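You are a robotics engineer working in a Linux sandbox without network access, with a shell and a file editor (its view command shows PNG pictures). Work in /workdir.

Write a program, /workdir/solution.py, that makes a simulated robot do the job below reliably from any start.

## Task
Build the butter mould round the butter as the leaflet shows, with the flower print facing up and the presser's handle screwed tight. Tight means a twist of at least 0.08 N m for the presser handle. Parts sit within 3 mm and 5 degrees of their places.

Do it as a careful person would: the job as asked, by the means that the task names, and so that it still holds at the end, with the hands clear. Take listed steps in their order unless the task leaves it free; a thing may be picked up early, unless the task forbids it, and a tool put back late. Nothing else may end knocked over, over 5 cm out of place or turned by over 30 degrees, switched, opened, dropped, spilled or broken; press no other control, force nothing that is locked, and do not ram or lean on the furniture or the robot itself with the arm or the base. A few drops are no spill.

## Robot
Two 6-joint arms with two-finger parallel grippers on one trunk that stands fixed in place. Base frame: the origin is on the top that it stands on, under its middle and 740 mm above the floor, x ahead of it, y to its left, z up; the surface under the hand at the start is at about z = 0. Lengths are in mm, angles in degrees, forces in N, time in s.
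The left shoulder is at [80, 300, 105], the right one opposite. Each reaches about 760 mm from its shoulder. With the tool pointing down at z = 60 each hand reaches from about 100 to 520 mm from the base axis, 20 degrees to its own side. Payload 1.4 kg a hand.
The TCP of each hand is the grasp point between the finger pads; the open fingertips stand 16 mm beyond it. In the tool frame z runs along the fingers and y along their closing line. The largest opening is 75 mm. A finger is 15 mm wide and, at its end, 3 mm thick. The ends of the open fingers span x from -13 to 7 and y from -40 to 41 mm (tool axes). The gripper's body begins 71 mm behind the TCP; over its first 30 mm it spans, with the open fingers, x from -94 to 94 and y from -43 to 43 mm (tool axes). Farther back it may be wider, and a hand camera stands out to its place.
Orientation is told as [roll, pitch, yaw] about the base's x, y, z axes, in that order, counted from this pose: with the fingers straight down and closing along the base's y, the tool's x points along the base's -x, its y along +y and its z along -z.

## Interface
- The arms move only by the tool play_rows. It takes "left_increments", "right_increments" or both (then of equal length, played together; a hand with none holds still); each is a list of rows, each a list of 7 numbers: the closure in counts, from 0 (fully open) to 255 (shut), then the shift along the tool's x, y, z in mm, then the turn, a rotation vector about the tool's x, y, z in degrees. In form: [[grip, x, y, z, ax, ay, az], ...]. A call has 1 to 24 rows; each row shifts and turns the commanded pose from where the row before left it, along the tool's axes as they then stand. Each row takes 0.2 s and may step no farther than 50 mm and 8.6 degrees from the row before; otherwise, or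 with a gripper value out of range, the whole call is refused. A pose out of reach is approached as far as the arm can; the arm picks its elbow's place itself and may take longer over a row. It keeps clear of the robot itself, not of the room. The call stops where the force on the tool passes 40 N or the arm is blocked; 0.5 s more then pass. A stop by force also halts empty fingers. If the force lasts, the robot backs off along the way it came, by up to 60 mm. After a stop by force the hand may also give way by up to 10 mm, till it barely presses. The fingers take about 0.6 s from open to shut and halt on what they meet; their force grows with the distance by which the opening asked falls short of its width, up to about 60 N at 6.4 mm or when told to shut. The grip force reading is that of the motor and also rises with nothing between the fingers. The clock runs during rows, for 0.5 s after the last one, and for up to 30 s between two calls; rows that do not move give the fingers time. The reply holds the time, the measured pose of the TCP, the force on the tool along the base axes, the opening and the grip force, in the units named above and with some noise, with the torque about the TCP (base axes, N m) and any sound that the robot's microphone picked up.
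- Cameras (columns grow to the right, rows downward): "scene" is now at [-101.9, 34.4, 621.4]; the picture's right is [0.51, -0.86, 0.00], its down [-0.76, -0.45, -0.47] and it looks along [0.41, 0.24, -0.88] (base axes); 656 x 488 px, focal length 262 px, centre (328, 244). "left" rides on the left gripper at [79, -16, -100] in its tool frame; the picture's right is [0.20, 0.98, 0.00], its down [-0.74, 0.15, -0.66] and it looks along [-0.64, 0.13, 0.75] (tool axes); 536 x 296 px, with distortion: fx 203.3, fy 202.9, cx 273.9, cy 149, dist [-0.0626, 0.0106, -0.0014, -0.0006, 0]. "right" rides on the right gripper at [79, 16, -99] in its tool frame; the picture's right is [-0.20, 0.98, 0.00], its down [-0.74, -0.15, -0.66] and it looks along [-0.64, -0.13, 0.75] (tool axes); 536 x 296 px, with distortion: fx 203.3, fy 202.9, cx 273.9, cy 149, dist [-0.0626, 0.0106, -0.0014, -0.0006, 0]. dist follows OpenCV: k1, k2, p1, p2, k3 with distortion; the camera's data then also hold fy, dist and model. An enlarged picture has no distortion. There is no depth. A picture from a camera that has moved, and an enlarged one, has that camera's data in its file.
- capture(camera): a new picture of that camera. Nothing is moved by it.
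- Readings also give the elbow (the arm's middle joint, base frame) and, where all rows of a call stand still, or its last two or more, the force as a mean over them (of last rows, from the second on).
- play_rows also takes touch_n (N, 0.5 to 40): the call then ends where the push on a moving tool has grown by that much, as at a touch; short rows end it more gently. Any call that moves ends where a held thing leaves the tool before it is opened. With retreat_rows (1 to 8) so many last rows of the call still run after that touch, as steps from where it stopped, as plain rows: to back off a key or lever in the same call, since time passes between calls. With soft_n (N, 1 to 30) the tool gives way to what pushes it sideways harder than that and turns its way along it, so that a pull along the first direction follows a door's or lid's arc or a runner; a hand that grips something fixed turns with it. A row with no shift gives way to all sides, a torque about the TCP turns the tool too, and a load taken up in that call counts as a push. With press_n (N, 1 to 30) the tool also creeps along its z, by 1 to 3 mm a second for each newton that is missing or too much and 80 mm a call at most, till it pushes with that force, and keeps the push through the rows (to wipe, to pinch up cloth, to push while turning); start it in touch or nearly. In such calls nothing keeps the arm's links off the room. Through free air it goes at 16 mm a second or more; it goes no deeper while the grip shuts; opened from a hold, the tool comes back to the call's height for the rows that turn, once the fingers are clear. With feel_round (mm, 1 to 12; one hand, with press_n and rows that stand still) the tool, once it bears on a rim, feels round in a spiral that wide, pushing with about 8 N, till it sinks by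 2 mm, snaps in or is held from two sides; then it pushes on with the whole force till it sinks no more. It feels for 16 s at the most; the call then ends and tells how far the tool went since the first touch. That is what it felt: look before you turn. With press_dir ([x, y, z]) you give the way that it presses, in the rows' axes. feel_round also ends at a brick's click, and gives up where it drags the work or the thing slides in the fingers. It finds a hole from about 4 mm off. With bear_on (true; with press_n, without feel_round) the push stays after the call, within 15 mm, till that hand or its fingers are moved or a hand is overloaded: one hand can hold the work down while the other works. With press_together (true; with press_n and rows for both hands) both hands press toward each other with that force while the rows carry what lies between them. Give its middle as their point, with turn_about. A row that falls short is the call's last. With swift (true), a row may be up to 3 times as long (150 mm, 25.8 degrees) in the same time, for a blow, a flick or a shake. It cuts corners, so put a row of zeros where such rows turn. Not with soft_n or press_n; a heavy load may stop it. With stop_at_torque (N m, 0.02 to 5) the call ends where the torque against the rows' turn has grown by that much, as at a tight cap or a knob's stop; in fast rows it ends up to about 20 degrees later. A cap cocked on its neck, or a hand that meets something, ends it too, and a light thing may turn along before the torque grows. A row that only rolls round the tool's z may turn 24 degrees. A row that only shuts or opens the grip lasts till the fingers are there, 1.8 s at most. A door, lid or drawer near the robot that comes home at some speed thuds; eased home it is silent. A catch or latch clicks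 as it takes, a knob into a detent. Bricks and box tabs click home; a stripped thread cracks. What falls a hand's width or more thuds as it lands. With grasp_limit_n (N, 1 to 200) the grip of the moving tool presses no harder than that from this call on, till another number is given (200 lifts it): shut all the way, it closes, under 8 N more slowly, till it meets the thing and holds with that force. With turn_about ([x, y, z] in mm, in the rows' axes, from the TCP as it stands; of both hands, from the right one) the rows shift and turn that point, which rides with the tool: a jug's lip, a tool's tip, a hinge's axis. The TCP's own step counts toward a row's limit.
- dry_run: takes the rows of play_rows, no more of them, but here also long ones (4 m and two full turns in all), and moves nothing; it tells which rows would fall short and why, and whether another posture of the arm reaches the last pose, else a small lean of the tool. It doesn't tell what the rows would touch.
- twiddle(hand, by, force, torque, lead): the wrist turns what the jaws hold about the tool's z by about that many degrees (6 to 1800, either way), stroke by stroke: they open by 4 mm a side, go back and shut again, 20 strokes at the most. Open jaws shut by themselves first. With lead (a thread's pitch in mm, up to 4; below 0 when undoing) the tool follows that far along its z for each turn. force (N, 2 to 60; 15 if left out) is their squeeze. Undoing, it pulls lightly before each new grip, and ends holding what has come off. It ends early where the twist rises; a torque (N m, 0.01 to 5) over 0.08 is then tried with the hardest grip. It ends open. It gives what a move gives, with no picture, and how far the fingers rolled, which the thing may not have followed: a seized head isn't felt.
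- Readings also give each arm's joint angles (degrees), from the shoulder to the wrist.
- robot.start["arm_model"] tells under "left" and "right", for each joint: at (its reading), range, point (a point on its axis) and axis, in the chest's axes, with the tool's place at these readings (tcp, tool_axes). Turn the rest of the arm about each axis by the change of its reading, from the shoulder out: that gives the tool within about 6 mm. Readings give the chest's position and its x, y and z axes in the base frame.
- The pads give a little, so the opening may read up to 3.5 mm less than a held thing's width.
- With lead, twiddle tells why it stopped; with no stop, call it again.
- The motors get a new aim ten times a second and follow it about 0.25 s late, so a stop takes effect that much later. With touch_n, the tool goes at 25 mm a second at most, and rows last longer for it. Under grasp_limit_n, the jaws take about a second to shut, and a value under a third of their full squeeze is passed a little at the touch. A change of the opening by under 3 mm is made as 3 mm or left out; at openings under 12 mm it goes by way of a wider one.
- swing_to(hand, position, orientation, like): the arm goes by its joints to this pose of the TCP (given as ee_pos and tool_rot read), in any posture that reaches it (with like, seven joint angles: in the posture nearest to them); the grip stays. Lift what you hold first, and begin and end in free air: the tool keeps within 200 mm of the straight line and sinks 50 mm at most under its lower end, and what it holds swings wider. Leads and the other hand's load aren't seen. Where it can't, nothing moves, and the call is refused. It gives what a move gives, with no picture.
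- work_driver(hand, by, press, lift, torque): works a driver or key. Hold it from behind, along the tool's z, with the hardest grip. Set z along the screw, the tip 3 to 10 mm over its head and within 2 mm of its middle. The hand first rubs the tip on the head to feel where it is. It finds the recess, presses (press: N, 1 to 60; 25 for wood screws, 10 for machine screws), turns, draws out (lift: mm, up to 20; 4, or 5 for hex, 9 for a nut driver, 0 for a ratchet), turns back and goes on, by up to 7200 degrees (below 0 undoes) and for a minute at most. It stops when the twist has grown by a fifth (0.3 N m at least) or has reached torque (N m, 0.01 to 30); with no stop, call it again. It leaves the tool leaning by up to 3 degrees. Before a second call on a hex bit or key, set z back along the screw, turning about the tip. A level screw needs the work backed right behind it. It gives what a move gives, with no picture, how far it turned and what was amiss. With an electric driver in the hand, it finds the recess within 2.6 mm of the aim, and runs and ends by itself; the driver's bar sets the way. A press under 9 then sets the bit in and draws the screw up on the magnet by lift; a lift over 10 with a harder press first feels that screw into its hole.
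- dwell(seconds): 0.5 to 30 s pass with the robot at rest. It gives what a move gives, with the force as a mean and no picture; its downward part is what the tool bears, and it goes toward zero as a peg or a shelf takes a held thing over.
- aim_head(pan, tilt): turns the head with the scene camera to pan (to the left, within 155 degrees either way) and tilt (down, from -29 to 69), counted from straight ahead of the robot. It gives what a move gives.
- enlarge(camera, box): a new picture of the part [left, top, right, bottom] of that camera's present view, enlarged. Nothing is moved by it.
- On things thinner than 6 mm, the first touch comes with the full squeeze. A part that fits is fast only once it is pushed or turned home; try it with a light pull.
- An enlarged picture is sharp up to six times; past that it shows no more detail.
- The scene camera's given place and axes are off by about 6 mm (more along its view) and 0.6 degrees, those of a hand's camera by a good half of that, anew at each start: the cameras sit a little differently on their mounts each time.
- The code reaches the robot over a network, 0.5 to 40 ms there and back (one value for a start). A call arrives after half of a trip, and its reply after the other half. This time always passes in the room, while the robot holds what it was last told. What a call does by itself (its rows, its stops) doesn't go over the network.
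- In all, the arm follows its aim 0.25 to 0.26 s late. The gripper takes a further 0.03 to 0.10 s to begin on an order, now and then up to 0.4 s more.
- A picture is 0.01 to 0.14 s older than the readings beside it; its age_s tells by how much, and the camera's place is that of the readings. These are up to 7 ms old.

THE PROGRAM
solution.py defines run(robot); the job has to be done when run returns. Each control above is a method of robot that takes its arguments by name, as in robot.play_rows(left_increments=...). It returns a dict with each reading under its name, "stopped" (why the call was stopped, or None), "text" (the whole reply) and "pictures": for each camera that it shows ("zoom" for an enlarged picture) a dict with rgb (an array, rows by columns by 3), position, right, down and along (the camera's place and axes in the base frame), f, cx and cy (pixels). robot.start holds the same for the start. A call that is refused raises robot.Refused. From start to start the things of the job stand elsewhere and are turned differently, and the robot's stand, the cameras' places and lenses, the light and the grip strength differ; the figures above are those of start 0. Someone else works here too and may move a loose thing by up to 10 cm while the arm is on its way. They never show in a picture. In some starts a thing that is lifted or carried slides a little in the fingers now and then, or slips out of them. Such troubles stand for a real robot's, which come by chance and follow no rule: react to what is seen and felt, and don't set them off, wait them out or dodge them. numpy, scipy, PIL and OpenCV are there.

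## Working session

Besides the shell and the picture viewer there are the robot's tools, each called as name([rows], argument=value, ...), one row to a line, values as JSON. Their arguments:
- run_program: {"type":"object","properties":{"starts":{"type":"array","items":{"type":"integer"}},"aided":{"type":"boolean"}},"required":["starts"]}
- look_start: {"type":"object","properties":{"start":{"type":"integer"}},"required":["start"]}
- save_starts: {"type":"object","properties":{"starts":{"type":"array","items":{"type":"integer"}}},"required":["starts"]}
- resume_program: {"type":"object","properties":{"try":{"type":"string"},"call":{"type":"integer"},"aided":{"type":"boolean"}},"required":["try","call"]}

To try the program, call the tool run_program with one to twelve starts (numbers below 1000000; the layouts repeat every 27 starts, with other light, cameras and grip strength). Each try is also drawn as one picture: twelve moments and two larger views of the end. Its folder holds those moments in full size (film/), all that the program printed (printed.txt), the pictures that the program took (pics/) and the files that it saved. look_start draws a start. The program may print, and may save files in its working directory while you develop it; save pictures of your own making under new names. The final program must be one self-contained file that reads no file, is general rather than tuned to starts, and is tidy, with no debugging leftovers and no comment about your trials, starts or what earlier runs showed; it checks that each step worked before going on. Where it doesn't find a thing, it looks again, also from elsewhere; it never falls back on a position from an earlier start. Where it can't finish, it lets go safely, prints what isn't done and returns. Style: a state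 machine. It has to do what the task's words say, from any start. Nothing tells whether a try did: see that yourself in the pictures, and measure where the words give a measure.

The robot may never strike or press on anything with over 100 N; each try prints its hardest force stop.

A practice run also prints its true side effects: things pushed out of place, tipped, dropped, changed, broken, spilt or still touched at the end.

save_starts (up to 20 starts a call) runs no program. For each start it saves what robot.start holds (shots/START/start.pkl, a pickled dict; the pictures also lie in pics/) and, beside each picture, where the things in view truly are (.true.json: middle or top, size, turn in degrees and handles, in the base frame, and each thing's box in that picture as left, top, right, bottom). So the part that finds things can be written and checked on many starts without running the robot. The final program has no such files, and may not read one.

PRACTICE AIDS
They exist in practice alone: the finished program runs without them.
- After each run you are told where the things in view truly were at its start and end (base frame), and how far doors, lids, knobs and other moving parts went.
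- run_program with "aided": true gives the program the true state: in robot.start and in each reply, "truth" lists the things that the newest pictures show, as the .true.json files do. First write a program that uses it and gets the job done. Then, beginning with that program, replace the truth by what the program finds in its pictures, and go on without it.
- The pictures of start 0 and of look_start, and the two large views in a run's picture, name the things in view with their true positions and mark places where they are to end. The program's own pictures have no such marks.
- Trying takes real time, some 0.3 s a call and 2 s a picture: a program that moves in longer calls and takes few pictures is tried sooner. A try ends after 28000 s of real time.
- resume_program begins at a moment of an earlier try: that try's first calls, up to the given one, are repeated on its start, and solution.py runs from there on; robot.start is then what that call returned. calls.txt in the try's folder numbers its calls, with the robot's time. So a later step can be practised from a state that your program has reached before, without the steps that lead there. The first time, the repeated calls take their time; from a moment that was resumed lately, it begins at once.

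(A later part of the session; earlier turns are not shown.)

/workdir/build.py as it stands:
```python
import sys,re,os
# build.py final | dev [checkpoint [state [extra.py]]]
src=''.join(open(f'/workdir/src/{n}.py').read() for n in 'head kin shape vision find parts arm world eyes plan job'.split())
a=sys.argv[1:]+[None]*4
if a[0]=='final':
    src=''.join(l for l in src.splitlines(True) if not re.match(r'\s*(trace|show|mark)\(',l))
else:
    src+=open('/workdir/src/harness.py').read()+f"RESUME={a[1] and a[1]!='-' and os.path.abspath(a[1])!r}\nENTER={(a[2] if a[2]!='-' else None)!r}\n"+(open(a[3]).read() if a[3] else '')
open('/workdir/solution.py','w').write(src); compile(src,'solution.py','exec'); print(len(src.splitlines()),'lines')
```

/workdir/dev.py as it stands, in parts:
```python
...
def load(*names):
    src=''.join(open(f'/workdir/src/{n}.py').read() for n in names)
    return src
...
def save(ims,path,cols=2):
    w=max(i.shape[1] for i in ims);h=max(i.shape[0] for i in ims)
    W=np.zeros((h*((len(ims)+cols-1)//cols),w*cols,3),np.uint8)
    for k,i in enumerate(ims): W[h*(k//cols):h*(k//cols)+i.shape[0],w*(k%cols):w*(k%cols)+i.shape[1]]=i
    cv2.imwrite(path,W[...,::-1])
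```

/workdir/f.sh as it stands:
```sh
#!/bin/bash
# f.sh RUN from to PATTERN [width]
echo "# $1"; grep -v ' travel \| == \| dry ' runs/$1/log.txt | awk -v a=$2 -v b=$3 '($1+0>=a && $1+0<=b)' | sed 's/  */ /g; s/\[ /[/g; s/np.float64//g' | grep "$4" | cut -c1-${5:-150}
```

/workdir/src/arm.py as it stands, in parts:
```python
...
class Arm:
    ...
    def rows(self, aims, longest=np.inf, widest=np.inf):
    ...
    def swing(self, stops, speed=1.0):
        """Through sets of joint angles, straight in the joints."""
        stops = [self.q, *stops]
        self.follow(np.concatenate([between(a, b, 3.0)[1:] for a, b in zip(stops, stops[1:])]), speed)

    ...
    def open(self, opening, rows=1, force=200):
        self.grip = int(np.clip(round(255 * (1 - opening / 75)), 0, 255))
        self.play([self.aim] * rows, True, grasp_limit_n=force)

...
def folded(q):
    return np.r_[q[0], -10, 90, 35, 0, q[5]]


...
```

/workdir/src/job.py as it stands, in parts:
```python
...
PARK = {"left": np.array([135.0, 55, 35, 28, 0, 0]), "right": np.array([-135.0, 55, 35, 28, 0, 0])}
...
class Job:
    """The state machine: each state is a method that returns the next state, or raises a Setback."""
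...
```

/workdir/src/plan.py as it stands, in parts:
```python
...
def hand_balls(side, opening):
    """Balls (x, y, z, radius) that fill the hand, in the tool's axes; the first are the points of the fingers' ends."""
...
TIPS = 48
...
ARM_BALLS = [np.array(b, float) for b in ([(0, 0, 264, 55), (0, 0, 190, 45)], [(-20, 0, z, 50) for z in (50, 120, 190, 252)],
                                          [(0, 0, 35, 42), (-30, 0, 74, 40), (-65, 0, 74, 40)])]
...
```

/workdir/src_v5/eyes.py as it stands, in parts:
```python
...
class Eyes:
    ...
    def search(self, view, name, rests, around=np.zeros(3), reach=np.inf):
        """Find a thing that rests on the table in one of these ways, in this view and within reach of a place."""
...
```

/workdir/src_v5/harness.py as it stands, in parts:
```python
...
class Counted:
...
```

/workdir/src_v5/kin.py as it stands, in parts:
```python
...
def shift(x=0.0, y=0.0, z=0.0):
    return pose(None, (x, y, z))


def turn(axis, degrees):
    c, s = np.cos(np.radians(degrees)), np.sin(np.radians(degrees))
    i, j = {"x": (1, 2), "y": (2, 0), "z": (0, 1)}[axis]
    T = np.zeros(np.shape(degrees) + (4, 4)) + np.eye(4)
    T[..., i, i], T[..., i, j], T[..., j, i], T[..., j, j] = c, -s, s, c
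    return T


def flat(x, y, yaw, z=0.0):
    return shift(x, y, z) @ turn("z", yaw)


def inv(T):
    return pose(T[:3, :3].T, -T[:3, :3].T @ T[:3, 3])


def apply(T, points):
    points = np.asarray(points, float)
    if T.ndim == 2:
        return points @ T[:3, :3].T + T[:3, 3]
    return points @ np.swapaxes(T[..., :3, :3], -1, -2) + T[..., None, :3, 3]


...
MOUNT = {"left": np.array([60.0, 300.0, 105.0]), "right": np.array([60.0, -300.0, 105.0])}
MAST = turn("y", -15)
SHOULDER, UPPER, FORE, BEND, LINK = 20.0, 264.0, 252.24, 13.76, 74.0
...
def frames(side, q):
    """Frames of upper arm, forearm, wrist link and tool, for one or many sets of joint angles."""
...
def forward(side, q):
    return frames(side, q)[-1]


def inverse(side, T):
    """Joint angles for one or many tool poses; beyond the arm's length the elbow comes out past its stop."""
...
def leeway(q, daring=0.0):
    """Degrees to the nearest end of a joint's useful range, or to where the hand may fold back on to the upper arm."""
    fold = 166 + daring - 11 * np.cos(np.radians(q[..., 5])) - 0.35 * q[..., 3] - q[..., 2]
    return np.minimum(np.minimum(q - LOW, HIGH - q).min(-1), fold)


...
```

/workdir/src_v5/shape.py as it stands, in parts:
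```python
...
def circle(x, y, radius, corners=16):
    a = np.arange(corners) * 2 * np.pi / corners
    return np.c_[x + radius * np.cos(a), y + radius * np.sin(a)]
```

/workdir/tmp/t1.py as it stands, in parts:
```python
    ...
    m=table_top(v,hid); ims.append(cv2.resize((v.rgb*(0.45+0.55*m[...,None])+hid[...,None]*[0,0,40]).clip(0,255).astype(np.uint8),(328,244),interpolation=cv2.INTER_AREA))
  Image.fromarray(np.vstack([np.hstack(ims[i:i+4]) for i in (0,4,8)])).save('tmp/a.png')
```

View /workdir/runs/033_start81/film.png

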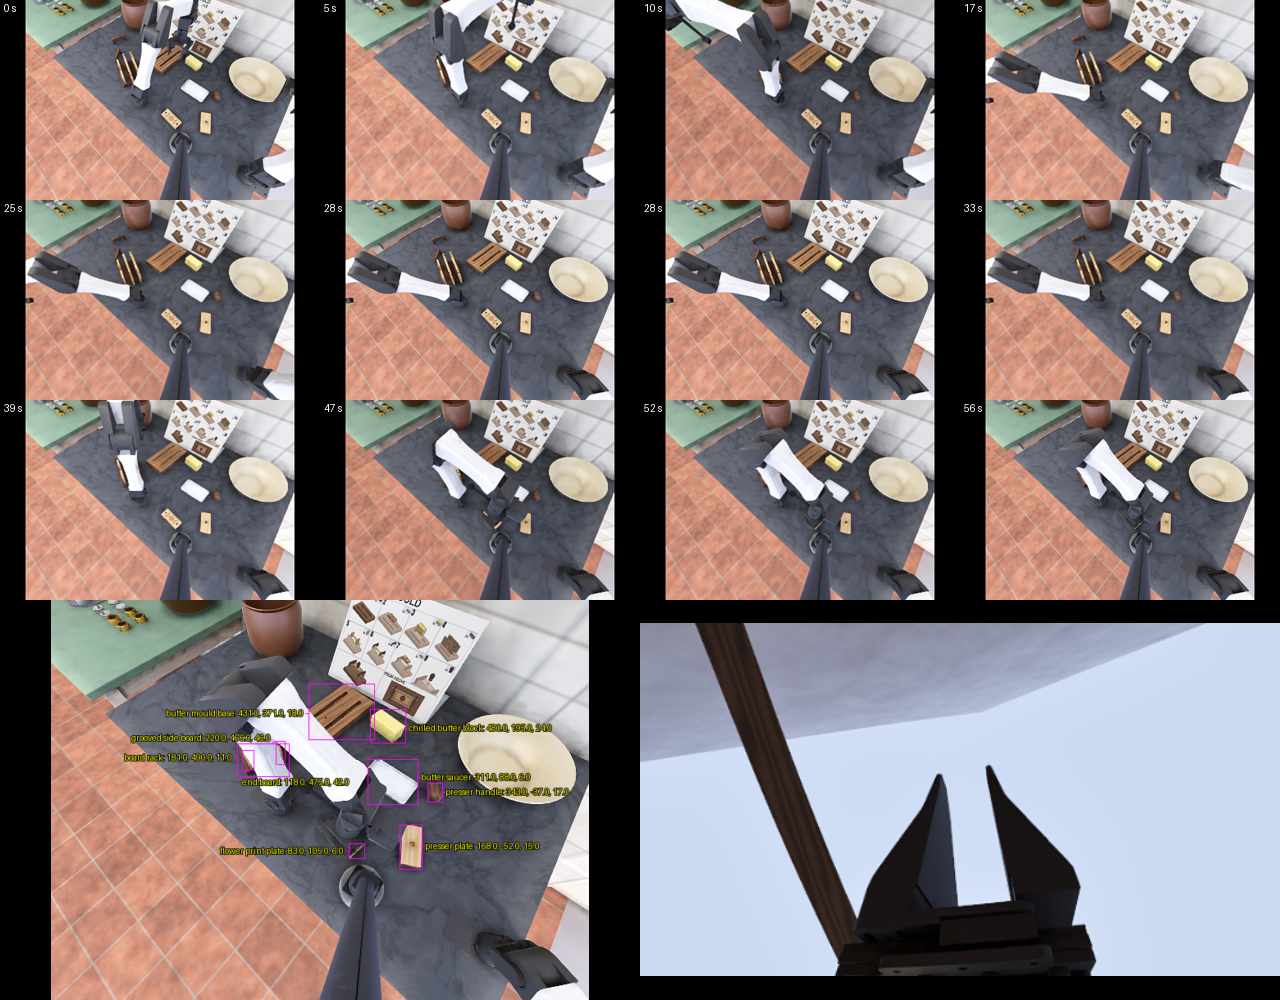

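```bash
cd /workdir
cat > tmp/x_body.py <<'EOF'
def run(robot):
    global ROBOT
    ROBOT = Counted(robot); job = Job(ROBOT)
    seed = int(abs(robot.start["left_ee_pos"][0] * 10 + robot.start["right_ee_pos"][2] * 1000))
    rng = np.random.default_rng(seed)
    for side, arm in job.arms.items():
        raised = np.array([-np.sign(MOUNT[side][1]) * 10, -5, 85, 20, 0, 0])
        arm.swing([arm.q - [0, 35, 0, 0, 0, 0], raised, np.r_[PARK[side][0], raised[1:]], PARK[side]])
    job.arms["left"].open(68); job.arms["right"].open(30)
    out = []; t0 = time.time()
    while len(out) < 1300 and time.time() - t0 < 700:
        side = ["left", "right"][len(out) % 2]; arm = job.arms[side]
        c = [(0, 0), (0, 0), (60, 300), (60, -300)][rng.integers(4)]
        a, r = rng.uniform(-2.2, 2.2), rng.uniform(60, 220)
        T = flat(c[0] + r * np.cos(a), c[1] + r * np.sin(a), rng.uniform(-180, 180), rng.uniform(5, 60)) @ turn("y", 180 - rng.uniform(-45, 65))
        hs = np.linspace(132, 0, 12)
        qs = inverse(side, np.array([shift(z=h) @ T for h in hs]))
        qs = qs[np.cumprod((leeway(qs, 25) > 0.5)[::-1])[::-1] > 0]
        if len(qs) < 3: continue
        stops = [arm.aim, folded(arm.aim), folded(qs[0]), qs[0]]
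        path = [p for a, b in zip(stops, stops[1:]) for p in np.linspace(a, b, 5)[1:]]
        allq = np.r_[path, qs[1:]]
        try: text = robot.dry_run(**{side + "_increments": arm.rows(allq)})["text"]
        except robot.Refused: continue
        out.append((side, allq, text[:400]))
    pickle.dump((out, {s: a.q for s, a in job.arms.items()}), open("dry.pkl", "wb")); print(len(out))
EOF
python3 build.py dev - - tmp/x_body.py
```

```text
2162 lines
```

run_program(starts=[81,84,85], aided=true)

```text
start 81: the program ran to its end; ended at 45 s after 1308 calls; force stops 0; side effects: none; picture: runs/034_start81/film.png
truly, at the start (base frame, mm): butter mould base middle [431.0, 371.0, 18.0], turned -9.0 degrees; flower print plate middle [83.0, 105.0, 6.0], turned -102.0 degrees; chilled butter block middle [480.0, 195.0, 24.0], turned -103.0 degrees; grooved side board middle [220.0, 466.0, 46.0], turned -122.0 degrees; end board middle [118.0, 475.0, 42.0], turned -32.0 degrees; clamping yoke middle [367.0, 770.0, 21.0], turned 70.0 degrees; grooved side board middle [181.0, 490.0, 46.0], turned -122.0 degrees; end board middle [167.0, 554.0, 42.0], turned -32.0 degrees; clamping yoke middle [242.0, 655.0, 21.0], turned -59.0 degrees; presser plate middle [168.0, -52.0, 15.0], turned 24.0 degrees; presser handle middle [343.0, -37.0, 17.0], turned -58.0 degrees; milk setting bowl middle [538.0, -160.0, 42.0], turned -94.0 degrees; butter saucer middle [311.0, 88.0, 6.0], turned -94.0 degrees; leaflet middle [682.0, 300.0, 133.0], turned -94.0 degrees; board rack middle [181.0, 490.0, 11.0], turned -122.0 degrees
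truly, at the end (base frame, mm): butter mould base middle [431.0, 371.0, 18.0], turned -9.0 degrees; flower print plate middle [83.0, 105.0, 6.0], turned -102.0 degrees; chilled butter block middle [480.0, 195.0, 24.0], turned -103.0 degrees; grooved side board middle [220.0, 466.0, 46.0], turned -122.0 degrees; end board middle [118.0, 475.0, 42.0], turned -32.0 degrees; clamping yoke middle [367.0, 770.0, 21.0], turned 70.0 degrees; grooved side board middle [181.0, 490.0, 46.0], turned -122.0 degrees; end board middle [167.0, 554.0, 42.0], turned -32.0 degrees; clamping yoke middle [242.0, 655.0, 21.0], turned -59.0 degrees; presser plate middle [168.0, -52.0, 15.0], turned 24.0 degrees; presser handle middle [343.0, -37.0, 17.0], turned -58.0 degrees
1300

start 84: the program ran to its end; ended at 78 s after 1308 calls; force stops 0; side effects: none; picture: runs/034_start84/film.png
truly, at the start (base frame, mm): butter mould base middle [398.0, -45.0, 18.0], turned -11.0 degrees; flower print plate middle [119.0, -172.0, 6.0], turned 173.0 degrees; chilled butter block middle [194.0, 60.0, 24.0], turned 63.0 degrees; grooved side board middle [461.0, 156.0, 46.0], turned -114.0 degrees; end board middle [358.0, 150.0, 42.0], turned -24.0 degrees; clamping yoke middle [418.0, 333.0, 21.0], turned -71.0 degrees; grooved side board middle [419.0, 175.0, 46.0], turned -114.0 degrees; end board middle [396.0, 236.0, 42.0], turned -24.0 degrees; presser plate middle [160.0, -415.0, 15.0], turned 62.0 degrees; presser handle middle [348.0, -429.0, 17.0], turned -117.0 degrees; butter saucer middle [333.0, -264.0, 6.0], turned -91.0 degrees; board rack middle [419.0, 175.0, 11.0], turned -114.0 degrees; cream crock middle [606.0, 449.0, 97.0], turned -91.0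 degrees; milk setting bowl middle [573.0, -500.0, 42.0], turned -91.0 degrees; leaflet middle [655.0, -58.0, 133.0], turned -92.0 degrees
truly, at the end (base frame, mm): butter mould base middle [398.0, -45.0, 18.0], turned -11.0 degrees; flower print plate middle [119.0, -172.0, 6.0], turned 173.0 degrees; chilled butter block middle [194.0, 60.0, 24.0], turned 63.0 degrees; grooved side board middle [461.0, 156.0, 46.0], turned -114.0 degrees; end board middle [358.0, 150.0, 42.0], turned -24.0 degrees; clamping yoke middle [418.0, 333.0, 21.0], turned -71.0 degrees; grooved side board middle [419.0, 175.0, 46.0], turned -114.0 degrees; end board middle [396.0, 236.0, 42.0], turned -24.0 degrees; clamping yoke middle [191.0, 431.0, 21.0], turned 107.0 degrees; presser plate middle [160.0, -415.0, 15.0], turned 62.0 degrees; presser handle middle [348.0, -429.0, 17.0], turned -117.0 degrees
1300

start 85: the program ran to its end; ended at 70 s after 1308 calls; force stops 0; side effects: none; picture: runs/034_start85/film.png
truly, at the start (base frame, mm): butter mould base middle [300.0, -52.0, 18.0], turned -79.0 degrees; flower print plate middle [125.0, -114.0, 6.0], turned 102.0 degrees; chilled butter block middle [483.0, -107.0, 24.0], turned -139.0 degrees; grooved side board middle [380.0, 219.0, 46.0], turned -74.0 degrees; end board middle [304.0, 149.0, 42.0], turned 16.0 degrees; clamping yoke middle [14.0, 159.0, 21.0], turned 45.0 degrees; grooved side board middle [336.0, 206.0, 46.0], turned -74.0 degrees; end board middle [279.0, 239.0, 42.0], turned 16.0 degrees; clamping yoke middle [306.0, 400.0, 21.0], turned -82.0 degrees; presser plate middle [450.0, -443.0, 15.0], turned 136.0 degrees; presser handle middle [253.0, -307.0, 17.0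], turned -124.0 degrees; butter saucer middle [398.0, -287.0, 6.0], turned -81.0 degrees; board rack middle [336.0, 206.0, 11.0], turned -74.0 degrees; cream crock middle [539.0, 464.0, 97.0], turned -81.0 degrees; milk setting bowl middle [675.0, -476.0, 42.0], turned -81.0 degrees; leaflet middle [682.0, 81.0, 133.0], turned -82.0 degrees
truly, at the end (base frame, mm): butter mould base middle [300.0, -52.0, 18.0], turned -79.0 degrees; flower print plate middle [125.0, -114.0, 6.0], turned 102.0 degrees; chilled butter block middle [483.0, -107.0, 24.0], turned -139.0 degrees; grooved side board middle [380.0, 219.0, 46.0], turned -74.0 degrees; end board middle [304.0, 149.0, 42.0], turned 16.0 degrees; clamping yoke middle [14.0, 159.0, 21.0], turned 45.0 degrees; grooved side board middle [336.0, 206.0, 46.0], turned -74.0 degrees; end board middle [279.0, 239.0, 42.0], turned 16.0 degrees; clamping yoke middle [306.0, 400.0, 21.0], turned -82.0 degrees; presser plate middle [450.0, -443.0, 15.0], turned 136.0 degrees; presser handle middle [253.0, -307.0, 17.0], turned -124.0 degrees
1300
```

```bash
cd /workdir && cat dev.py | head -30; cat > tmp/b1.py <<'EOF'
exec(open('dev.py').read()); exec(load('find','arm','world','eyes','plan'))
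from collections import Counter
D=[]
for s in (81,84,85): D+=pickle.load(open(f'runs/034_start{s}/dry.pkl','rb'))[0]
why=Counter(); rows=[]  # side,q,fail
B=[]
for side,qs,text in D:
    bad=[int(r) for r in re.findall(r"\d+",text.split("(")[0])]
    m=re.search(r"\(row (\d+): ([^;]*); short by ([\d.]+) mm and ([\d.]+)",text)
    why[(m.group(2) if m else text[:40], (min(bad)>12) if bad else None)]+=1
    if not bad: rows+=[(side,q,0) for q in qs[11:]]
    elif min(bad)>12 and 'body' in m.group(2):
        f=min(bad)-1; rows+=[(side,q,0) for q in qs[11:f]]+[(side,qs[f],1)]; B.append((side,qs[f],float(m.group(3)),float(m.group(4)),[b-1-f for b in bad],len(qs)-f))
if __name__=='__main__':
    for k,v in why.most_common(): print(k,v)
    print(len(rows),len(B)); print(np.histogram([b[2] for b in B],np.arange(0,30,2))[0], np.histogram([b[3] for b in B],np.arange(0,10))[0])
    print(Counter(len(b[4])==b[5] for b in B))
    import matplotlib; 
EOF
python3 tmp/b1.py 2>&1 | tail -20
```

```text
import itertools
import pickle, json, time, glob, sys
def load(*names):
    src=''.join(open(f'/workdir/src/{n}.py').read() for n in names)
    return src
exec(load('head','kin','shape','vision','parts'))
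np.set_printoptions(precision=2,suppress=True,linewidth=170)
def draw(view, items, others=None, k=2, crop=None):
    im=cv2.resize(view.rgb,None,fx=k,fy=k,interpolation=cv2.INTER_CUBIC)
    for n,(shape,T) in enumerate(items):
        o=Shape.joined([s.moved(t) for m,(s,t) in enumerate(items) if m!=n]+([others] if others else []))
        s=Samples(shape,T,view,o,5.0)
        if not len(s.edge): continue
        off,tr=s.offsets(T,2.5)
        for p,o_,t in zip(s.pixels,off,tr):
            c=(0,255,0) if abs(o_)<0.8 and t>.3 else ((0,200,255) if t>.3 else (255,0,255))
            cv2.circle(im,tuple(np.round(((p+.5)*k-.5)*16).astype(int).tolist()),16,c,-1,cv2.LINE_AA,4)
    return im
def save(ims,path,cols=2):
    w=max(i.shape[1] for i in ims);h=max(i.shape[0] for i in ims)
    W=np.zeros((h*((len(ims)+cols-1)//cols),w*cols,3),np.uint8)
    for k,i in enumerate(ims): W[h*(k//cols):h*(k//cols)+i.shape[0],w*(k%cols):w*(k%cols)+i.shape[1]]=i
    cv2.imwrite(path,W[...,::-1])
('every row is in reach', None) 1647
("the arm would meet the robot's body", False) 1323
("the arm would meet the robot's body", True) 910
('the arm would meet the other arm', False) 11
('the arm would meet the other arm', True) 9
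22744 910
[  0  83 102 170 142 143 187  71  12   0   0   0   0   0] [904   6   0   0   0   0   0   0   0]
Counter({True: 907, False: 3})
Traceback (most recent call last):
  File "/workdir/tmp/b1.py", line 18, in <module>
    import matplotlib;
    ^^^^^^^^^^^^^^^^^
ModuleNotFoundError: No module named 'matplotlib'
```

```bash
cd /workdir && cat > tmp/b2.py <<'EOF'
exec(open('tmp/b1.py').read().split("if __name__")[0])
OPEN={'left':68,'right':30}
def cyl(p,c,h,r):
    a=np.hypot(p[...,0]-c[0],p[...,1]-c[1])-r; b=np.abs(p[...,2]-h/2)-h/2
    return np.hypot(np.maximum(a,0),np.maximum(b,0))+np.minimum(np.maximum(a,b),0)
st={}
for side,q,short,deg,_,_ in B:
    q=inverse(side,shift(z=short)@forward(side,q))
    *links,tool=frames(side,q); hb=hand_balls(side,OPEN[side])
    c=np.r_[apply(tool,hb[:,:3]),np.concatenate([apply(T,b[:,:3]) for T,b in zip(links,ARM_BALLS)])]; r=np.r_[hb[:,3],np.concatenate([b[:,3] for b in ARM_BALLS])]
    names=['tip']*TIPS+['bone']*16+['bodyB']*3+['bodyM']*3+['bodyF']*3+['motor']*3+['cam','cam2','cam3']+['elbow']*2+['fore']*4+['link']*3
    own=apply(inv(links[0]),c); own[:,2]-=np.clip(own[:,2],0,UPPER); o=np.linalg.norm(own,axis=1)-35; o[len(hb):-3]=999
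    oth='left' if side=='right' else 'right'
    g={'mast':cyl(apply(inv(MAST),c),(0,0),700,42),'foot':cyl(c,(0,0),60,50),'ownbase':cyl(c,MOUNT[side],150,52),'otherbase':cyl(c,MOUNT[oth],150,52),'upper':o}
    k=min(g,key=lambda k:(g[k]-r).min()); i=(g[k]-r).argmin()
    st.setdefault((k,names[i]),[]).append((g[k]-r).min())
for k,v in sorted(st.items()): print(k,len(v),np.percentile(v,[0,10,50,90,100]).round())
EOF
python3 tmp/b2.py
```

```text
('foot', 'bodyB') 9 [-9. -6. 12. 36. 41.]
('foot', 'bone') 19 [-9. -8. -5. -2. 27.]
('foot', 'cam') 18 [-24. -20. -12.   6.  35.]
('foot', 'tip') 75 [-9. -6. -1.  5. 35.]
('mast', 'bodyB') 63 [-24. -11.  -3.   5.  22.]
('mast', 'bodyF') 31 [-33. -21.  -8.   2.  10.]
('mast', 'bodyM') 4 [-19. -18. -13.  -4.  -1.]
('mast', 'bone') 27 [-15. -11.  -4.   5.   8.]
('mast', 'cam') 79 [-32. -22. -14.  -3.  29.]
('mast', 'cam2') 10 [-24. -24. -19. -10.  -5.]
('mast', 'fore') 18 [-34. -32. -17.   3.  22.]
('mast', 'link') 11 [-22. -19. -15.  -4.  35.]
('mast', 'motor') 4 [-22. -22. -20. -14. -12.]
('mast', 'tip') 6 [-3. -2.  4. 11. 12.]
('otherbase', 'bodyB') 16 [-20.  -2.  11.  27.  32.]
('otherbase', 'bodyF') 17 [-14.  -7.  18.  34.  39.]
('otherbase', 'bodyM') 13 [-24. -12.   9.  22.  27.]
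('otherbase', 'bone') 40 [-27. -23.  -3.  16.  38.]
('otherbase', 'cam') 2 [-1.  1.  8. 16. 18.]
('otherbase', 'link') 20 [-18. -11.  -2.  17.  34.]
('otherbase', 'tip') 13 [-8.  5. 20. 39. 58.]
('ownbase', 'bodyB') 38 [-11.  -5.   3.  22.  51.]
('ownbase', 'bodyF') 76 [-13.  -6.   6.  27.  42.]
('ownbase', 'bodyM') 19 [-2. -1.  5. 10. 34.]
('ownbase', 'bone') 32 [-7. -6. -0.  6. 22.]
('ownbase', 'cam') 83 [-26. -17.  -8.  16.  35.]
('ownbase', 'cam2') 4 [-1.  0.  4. 18. 22.]
('ownbase', 'cam3') 2 [-7. -7. -6. -5. -5.]
('ownbase', 'motor') 1 [20. 20. 20. 20. 20.]
('ownbase', 'tip') 8 [10. 14. 29. 40. 44.]
('upper', 'bodyB') 8 [ 9. 10. 14. 41. 43.]
('upper', 'bodyF') 21 [ 7. 14. 31. 42. 46.]
('upper', 'bodyM') 8 [17. 21. 27. 35. 39.]
('upper', 'bone') 13 [14. 21. 28. 50. 57.]
('upper', 'cam') 101 [-14. -13.  -8.   7.  33.]
('upper', 'cam3') 1 [19. 19. 19. 19. 19.]
```

```bash
cd /workdir && cat > tmp/b3.py <<'EOF'
exec(open('tmp/b1.py').read().split("if __name__")[0])
OPEN={'left':68,'right':30}
P={'tips':[], 'body':[], 'cam':[]}
for side in MOUNT:
    qs=np.array([q for s,q,f in rows if s==side and not f]); tool=forward(side,qs); hb=hand_balls(side,OPEN[side]); m=[1,1 if side=='left' else -1,1]
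    P['tips'].append(apply(tool,hb[:TIPS+16,:3]).reshape(-1,3)*m); P['body'].append(apply(tool,hb[TIPS+16:TIPS+28,:3]).reshape(-1,3)*m); P['cam'].append(apply(tool,hb[-3:-2,:3]).reshape(-1,3)*m)
ims=[]
for z0,z1 in ((0,25),(25,55),(55,90),(90,130),(130,180),(180,260)):
    im=np.zeros((210,600,3),np.uint8)
    for k,c in (('body',(255,90,90)),('tips',(200,200,200)),('cam',(80,255,80))):
        p=np.concatenate(P[k]); p=p[(p[:,2]>z0)&(p[:,2]<z1)]; r=((210-p[:,0])/1.5).astype(int); cc=((450-p[:,1])/1.5).astype(int); ok=(r>=0)&(r<210)&(cc>=0)&(cc<600); im[r[ok],cc[ok]]=c
    for x,y in ((0,0),(60,300),(60,-300)): cv2.circle(im,(int((450-y)/1.5),int((210-x)/1.5)),int(52/1.5),(0,160,255),1)
    cv2.putText(im,f'{z0}-{z1}',(2,204),0,.5,(255,255,0),1); ims.append(im)
save(ims,'tmp/a.png',2)
EOF
python3 tmp/b3.py
```

```text
(no output)
```

View /workdir/tmp/a.png

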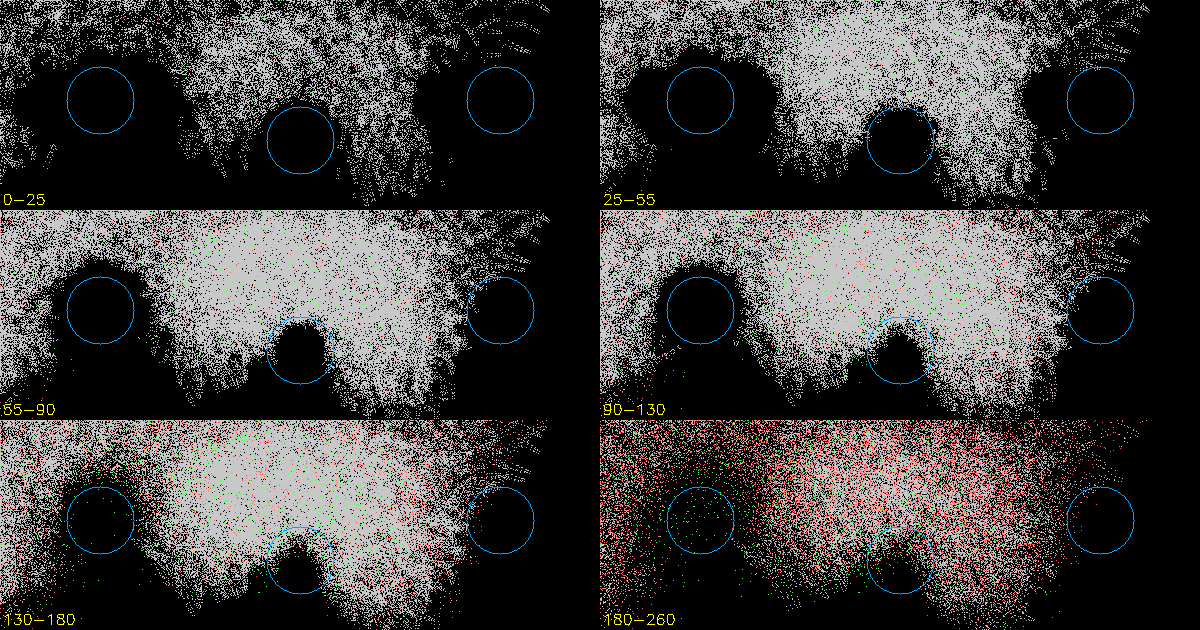

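```bash
cd /workdir && cat > tmp/b4.py <<'EOF'
exec(open('tmp/b1.py').read().split("if __name__")[0])
from scipy.optimize import least_squares
OPEN={'left':68,'right':30}
PARK = {"left": np.array([135.0, 55, 35, 28, 0, 0]), "right": np.array([-135.0, 55, 35, 28, 0, 0])}
def box(p,x,y,z,r):
    u,v=np.abs(p[...,0])-x,np.abs(p[...,1])-y
    a=np.hypot(np.maximum(u,0),np.maximum(v,0))+np.minimum(np.maximum(u,v),0)-r; b=np.abs(p[...,2]-z/2)-z/2
    return np.hypot(np.maximum(a,0),np.maximum(b,0))+np.minimum(np.maximum(a,b),0)
P0=dict(px=40,py=90,ph=50,pr=15,cx=10,ch=150,cr=52,fh=60,fr=50,mt=-15,mx=0,mr=35,ur=35,ux=0,tip=0,b1=9,b2=14,rack=21,racky=0,rackz=-71,rx0=-78,rx1=-10,motor=38,camx=87,camz=-107,camy=17,cam=25,cam2=18,fore=50,link=42,link2=40,cr2=0,ox=0,oy=40,oz=-85,orr=10)
def gaps(P,side,qs):
    *links,tool=frames(side,qs); half=OPEN[side]/2; eye=P['camy']*(-1 if side=='left' else 1)
    hb=[(x,s*(half+y),z,P['tip']) for z,back,thick in ((16,-6,2.75),(-9.8,-25.3,7.3)) for x in (back,6.5) for y in (thick,) for s in (-1,1)]
    hb+=[(x,s*(half+y),z,r) for z,back,y,r in ((-25,-33,7.5,P['b1']),(-45,-52,13,P['b2'])) for x in np.linspace(back,-2,3) for s in (-1,1)]
    w=max(half+12,28)+P['racky']
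    hb+=[(x,y,P['rackz'],P['rack']) for x in (P['rx0'],-44,P['rx1']) for y in (-w,0,w)]+[(-44,0,z,P['motor']) for z in (-110,-150,-190)]+[(P['camx'],eye,P['camz'],P['cam']),(55,eye,-112,P['cam2']),(20,0,-112,P['cam2'])]
    hb+=[(P['ox']-44,s*P['oy'],P['oz'],P['orr']) for s in (-1,1)]
    hb=np.array(hb,float)
    ab=[np.array([(0,0,264,55.)]),np.array([(-20,0,z,P['fore']) for z in (50,85,120,155,190,220,252)]),np.array([(0,0,35,P['link']),(-30,0,74,P['link2']),(-65,0,74,P['link2'])])]
    c=np.concatenate([apply(tool,hb[:,:3])]+[apply(T,b[:,:3]) for T,b in zip(links,ab)],1); r=np.r_[hb[:,3],np.concatenate([b[:,3] for b in ab])]
    g=[]
    oth='left' if side=='right' else 'right'
    for s,U in ((side,links[0]),(oth,frames(oth,PARK[oth][None])[0])):
        own=(c-U[:,None,:3,3])@U[:,:3,:3]; own[...,2]-=np.clip(own[...,2],0,UPPER); own[...,0]-=P['ux']; o=np.linalg.norm(own,axis=-1)-P['ur']
        if s==side: o[:,len(hb):-3]=999
        cen=MOUNT[s]*[1,1,0]+(U[:,None,:3,3]-MOUNT[s])*P['cx']/20
        g+=[o,box(c-MOUNT[s]*[1,1,0],P['px'],P['py'],P['ph'],P['pr']),box(c-cen,0,0,P['ch'],P['cr'])]
    g+=[box(c,0,0,P['fh'],P['fr']),box(apply(inv(shift(P['mx'])@turn('y',P['mt'])),c),0,0,700,P['mr'])]
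    return np.array(g)-r
Q={s:np.array([inverse(s,shift(z=sh)@forward(s,q)) for side,q,sh,*_ in B if side==s]) for s in MOUNT}
F={s:np.array([q for side,q,f in rows if side==s and not f]) for s in MOUNT}
F={s:F[s][gaps(P0,s,F[s]).min((0,2))<10][::2] for s in MOUNT}
def res(x):
    P=dict(zip(P0,x))
    return np.concatenate([gaps(P,s,Q[s]).min((0,2)) for s in MOUNT]+[np.minimum(gaps(P,s,F[s]).min((0,2))+2,0) for s in MOUNT]+[(x-list(P0.values()))*0.15])
x=np.array(list(P0.values()),float); x[list(P0).index('oy')]=60
for sc in (10,4): x=least_squares(res,x,loss='soft_l1' if sc>5 else 'cauchy',f_scale=sc,diff_step=None,max_nfev=25).x
P=dict(zip(P0,x)); print({k:round(v) for k,v in P.items()})
r=res(x)[:len(B)]; print(np.percentile(r,[0,1,5,25,50,75,90,95,99,100]).round())
N='ownU ownP ownC othU othP othC foot mast'.split(); k=0
for s in MOUNT:
    g=gaps(P,s,Q[s])
    for i in np.flatnonzero(g.min((0,2))>14)[:12]:
        a,b=np.unravel_index(g[:,i].argmin(),g[:,i].shape); print(s,N[a],b,round(g[a,i,b]),Q[s][i].round(),forward(s,Q[s][i])[:3,3].round())
EOF
time python3 tmp/b4.py
```

```text
{'px': 1, 'py': 71, 'ph': 62, 'pr': 45, 'cx': 19, 'ch': 139, 'cr': 42, 'fh': 52, 'fr': 57, 'mt': -21, 'mx': 41, 'mr': 23, 'ur': 52, 'ux': -4, 'tip': -1, 'b1': 5, 'b2': 8, 'rack': 12, 'racky': 1, 'rackz': -62, 'rx0': -81, 'rx1': -7, 'motor': 25, 'camx': 82, 'camz': -117, 'camy': 19, 'cam': 15, 'cam2': -3, 'fore': 32, 'link': 45, 'link2': 27, 'cr2': 0, 'ox': 8, 'oy': 71, 'oz': -76, 'orr': -18}
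[-9. -8. -5. -1.  0.  2.  4.  6.  8. 12.]
real	0m57.706s
user	1m1.159s
sys	0m0.226s
```

```bash
cd /workdir
./f.sh 033_start89 455 470 "base\|LEG\|TRUTH" | head -12; for s in 83:112:124 88:93:105 89:122:135 89:183:197; do IFS=: read a b c <<< "$s"; ./f.sh 033_start$a $b $c "TRUTH\|watch\|CHECK\|opened" 130 | tail -11; done
```

```text
# 033_start89
 460 438 TRUTH end(360,470,42 y-15 t1)
 461 439 TRUTH end(361,471,65 y-15 t1)
 462 445 TRUTH end(499,318,143 y-117 t25)
 463 449 TRUTH end(552,179,164 y-174 t6)
 464 449 note l base 0.00 0.00 0 0.00 [0. 0. 0. 0. 0. 0.] False
 464 449 note l base 0.00 0.00 0 0.00 [0. 0. 0. 0. 0. 0.] False
 464 449 note l base 0.00 0.00 0 0.00 [0. 0. 0. 0. 0. 0.] False
 464 449 SETBACK the base is not under the hand
 465 451 TRUTH end(561,175,205 y-173 t13)
 465 451 LEG end 2 left end A lean 59.95 [8.26 -0. 74.67] 2.45 [551.54 179.94 27.88]
 466 453 TRUTH end(558,176,162 y-174 t9)
# 033_start83
 114 114 ERR watch butter [3.36 -0.39 -0.59] tilt 0.17 1
 114 114 watch [-0.16 0. 3.41 -0.06 -0.13 -0.07] in hand [-2.12 -0.14 -1.05 0.89 -1.6 0.44]
 115 116 TRUTH butter(398,65,64 y25 t0)
 115 116 opened [0.18 0.34 -0.06] 50.20
 124 121 CHECK butter True [2.63 -0.67 -0.03 0.17 0.06 0.59]
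# 033_start88
 95 98 ERR watch butter [0.87 -1.11 -0.89] tilt 0.10 0
 95 98 watch [-0.24 -0.1 3.11 0.13 0.02 0.14] in hand [0.48 -0.1 0.82 0.5 -0.23 0.07]
 96 99 TRUTH butter(355,-159,64 y18 t0)
 96 99 opened [-0.05 -0.22 -0.24] 50.40
 105 104 CHECK butter True [0.36 -1.72 0.03 0.15 0.03 0.09]
# 033_start89
 122 122 TRUTH butter(490,172,68 y-175 t1)
 125 122 ERR watch butter [2.58 -0.02 -1.71] tilt 0.04 1
 125 122 watch [-0.61 -0.13 2.29 0.06 0.05 0.1 ] in hand [0.1 0.26 6.29 -0.15 -1.92 0.21]
 126 124 TRUTH butter(488,172,64 y-175 t0)
 126 124 opened [1.78 -1.06 -1.89] 50.20
 135 129 CHECK butter True [2.6 0.19 -0.05 -0.1 0.04 -0.02]
# 033_start89
 183 173 TRUTH butter(489,171,68 y-174 t1)
 184 174 TRUTH butter(489,171,70 y-174 t1)
 187 174 ERR watch butter [3.8 0.54 -2.49] tilt 0.20 1
 187 174 watch [-0.82 0.16 3.51 -0.08 0.21 0.07] in hand [-2.32 0.49 4.35 -0.25 -1.5 0.48]
 188 175 TRUTH butter(489,171,64 y-175 t0)
 188 175 opened [-1.88 0.64 4.36] 50.20
 197 180 CHECK butter True [1.89 1.18 -0.04 -0.11 0.04 0.34]
```

```bash
cd /workdir && cat ov.py; ./f.sh 033_start83 106 114 "butter\|TRUTH" 130 | cut -c1-120 | tail -32; python3 ov.py 033_start83 2 112 113 114 118
```

```text
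import sys,glob
from PIL import Image
# ov.py RUN COLS call numbers... -> tmp/a.png
fs=[f'{glob.glob("runs/"+sys.argv[1]+"*")[0]}/ov/{int(n):04d}.jpg' for n in sys.argv[3:]]; cols=int(sys.argv[2])
ims=[Image.open(f) for f in fs]; w=min(804,1500//cols); h=w*444//804
W=Image.new('RGB',(w*cols,h*((len(ims)+cols-1)//cols)))
for k,i in enumerate(ims): i.thumbnail((w,h),Image.LANCZOS); W.paste(i,(w*(k%cols),h*(k//cols)))
W.save('tmp/a.png')
# 033_start83
 106 111 TRUTH butter(401,65,67 y26 t0)
 107 112 TRUTH butter(399,65,65 y26 t0)
 110 112 note l butter 0.78 0.58 48 0.22 [0.11 -0.02 -0.13 -0.01 -0.05 0. ] True
 110 112 note l butter 0.89 0.88 74 0.35 [-0.15 -0.03 0.08 -0.02 0.1 -0.03] True
 110 112 note s butter 0.53 0.56 13 0.02 [0.01 0.04 0.01 0. -0. -0.02] True
 110 112 no mishap butter [0.7] [-0.02 -0.01 -0.05 -0.02 0.04 -0.03]
 110 112 ERR watch butter [1.21 -0.18 0.04] tilt 0.18 0
 111 114 TRUTH butter(398,65,68 y25 t1)
 114 114 note l butter 0.77 0.55 48 0.14 [0.1 -0.02 -0.09 -0.01 -0.05 -0. ] True
 114 114 note l butter 0.89 0.88 74 0.35 [-0.14 -0.04 0.07 -0.01 0.09 -0.02] True
 114 114 note s butter 0.41 0.44 13 0.03 [0.01 0.04 0.02 0. -0.01 -0. ] True
 114 114 no mishap butter [0.68] [-0.03 -0.01 -0.02 -0.01 0.03 -0.02]
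 114 114 ERR watch butter [3.36 -0.39 -0.59] tilt 0.17 1
```

View /workdir/tmp/a.png

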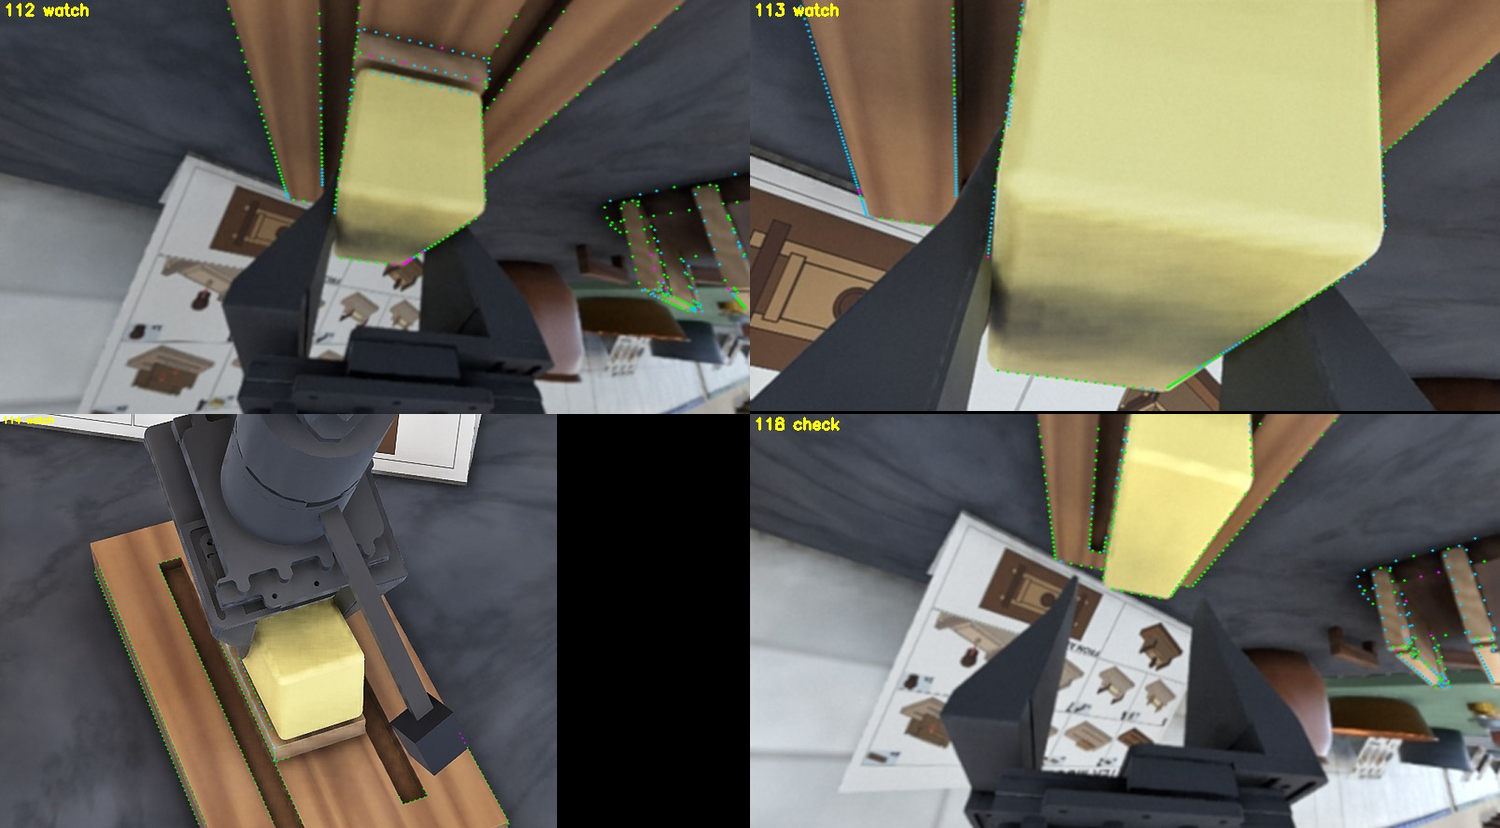

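```bash
cd /workdir && cat tmp/t1.py | head -20; ls runs/033_start83/pics | sed -n '60,66p'; ls runs/033_start83/ck | head -20 | tr '\n' ' '; grep -n "" runs/033_start83/calls.txt | sed -n '110,114p' | cut -c1-120; nproc; free -g | head -2
```

```text
exec(open('dev.py').read()); exec(load('find','arm','world','eyes'))
from PIL import Image
def pic(f):
    d=json.load(open(f[:-4]+'.json')); d['rgb']=np.array(Image.open(f).convert('RGB')); return d
if __name__=='__main__':
  ims=[]
  for r in sorted(glob.glob('runs/029_*')):
    class R: start=pickle.load(open('shots/0/start.pkl','rb'))
    arms={s:Arm(R,s) for s in MOUNT}; w=World(arms,R.start)
    arms['left'].q=np.array([135.,60,25,30,0,0]);arms['right'].q=np.array([-135.,60,25,30,0,0])
    v=View(pic(sorted(glob.glob(r+'/pics/*scene.png'))[1])); v.maps=colour_maps(v)
    hid=cover(v,[apply(T, grid(*np.reshape(box, (3, 2)))) for T, box in w.limbs()])
    m=table_top(v,hid); ims.append(cv2.resize((v.rgb*(0.45+0.55*m[...,None])+hid[...,None]*[0,0,40]).clip(0,255).astype(np.uint8),(328,244),interpolation=cv2.INTER_AREA))
  Image.fromarray(np.vstack([np.hstack(ims[i:i+4]) for i in (0,4,8)])).save('tmp/a.png')
062_zoom.png
064_left.json
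064_left.png
065_zoom.json
065_zoom.png
066_zoom.json
066_zoom.png
0023.pkl 0027.pkl 0031.pkl 0038.pkl 0040.pkl 0053.pkl 0062.pkl 0069.pkl 0072.pkl 0080.pkl 0083.pkl 0117.pkl 0124.pkl 0138.pkl 0142.pkl 0150.pkl 0152.pkl 0181.pkl 0188.pkl 0191.pkl 110:110 112.2 s enlarge
111:111 113.9 s play_rows
112:112 113.9 s capture
113:113 113.9 s enlarge
114:114 113.9 s enlarge
2
               total        used        free      shared  buff/cache   available
Mem:               3           0           3           0           0           3
```

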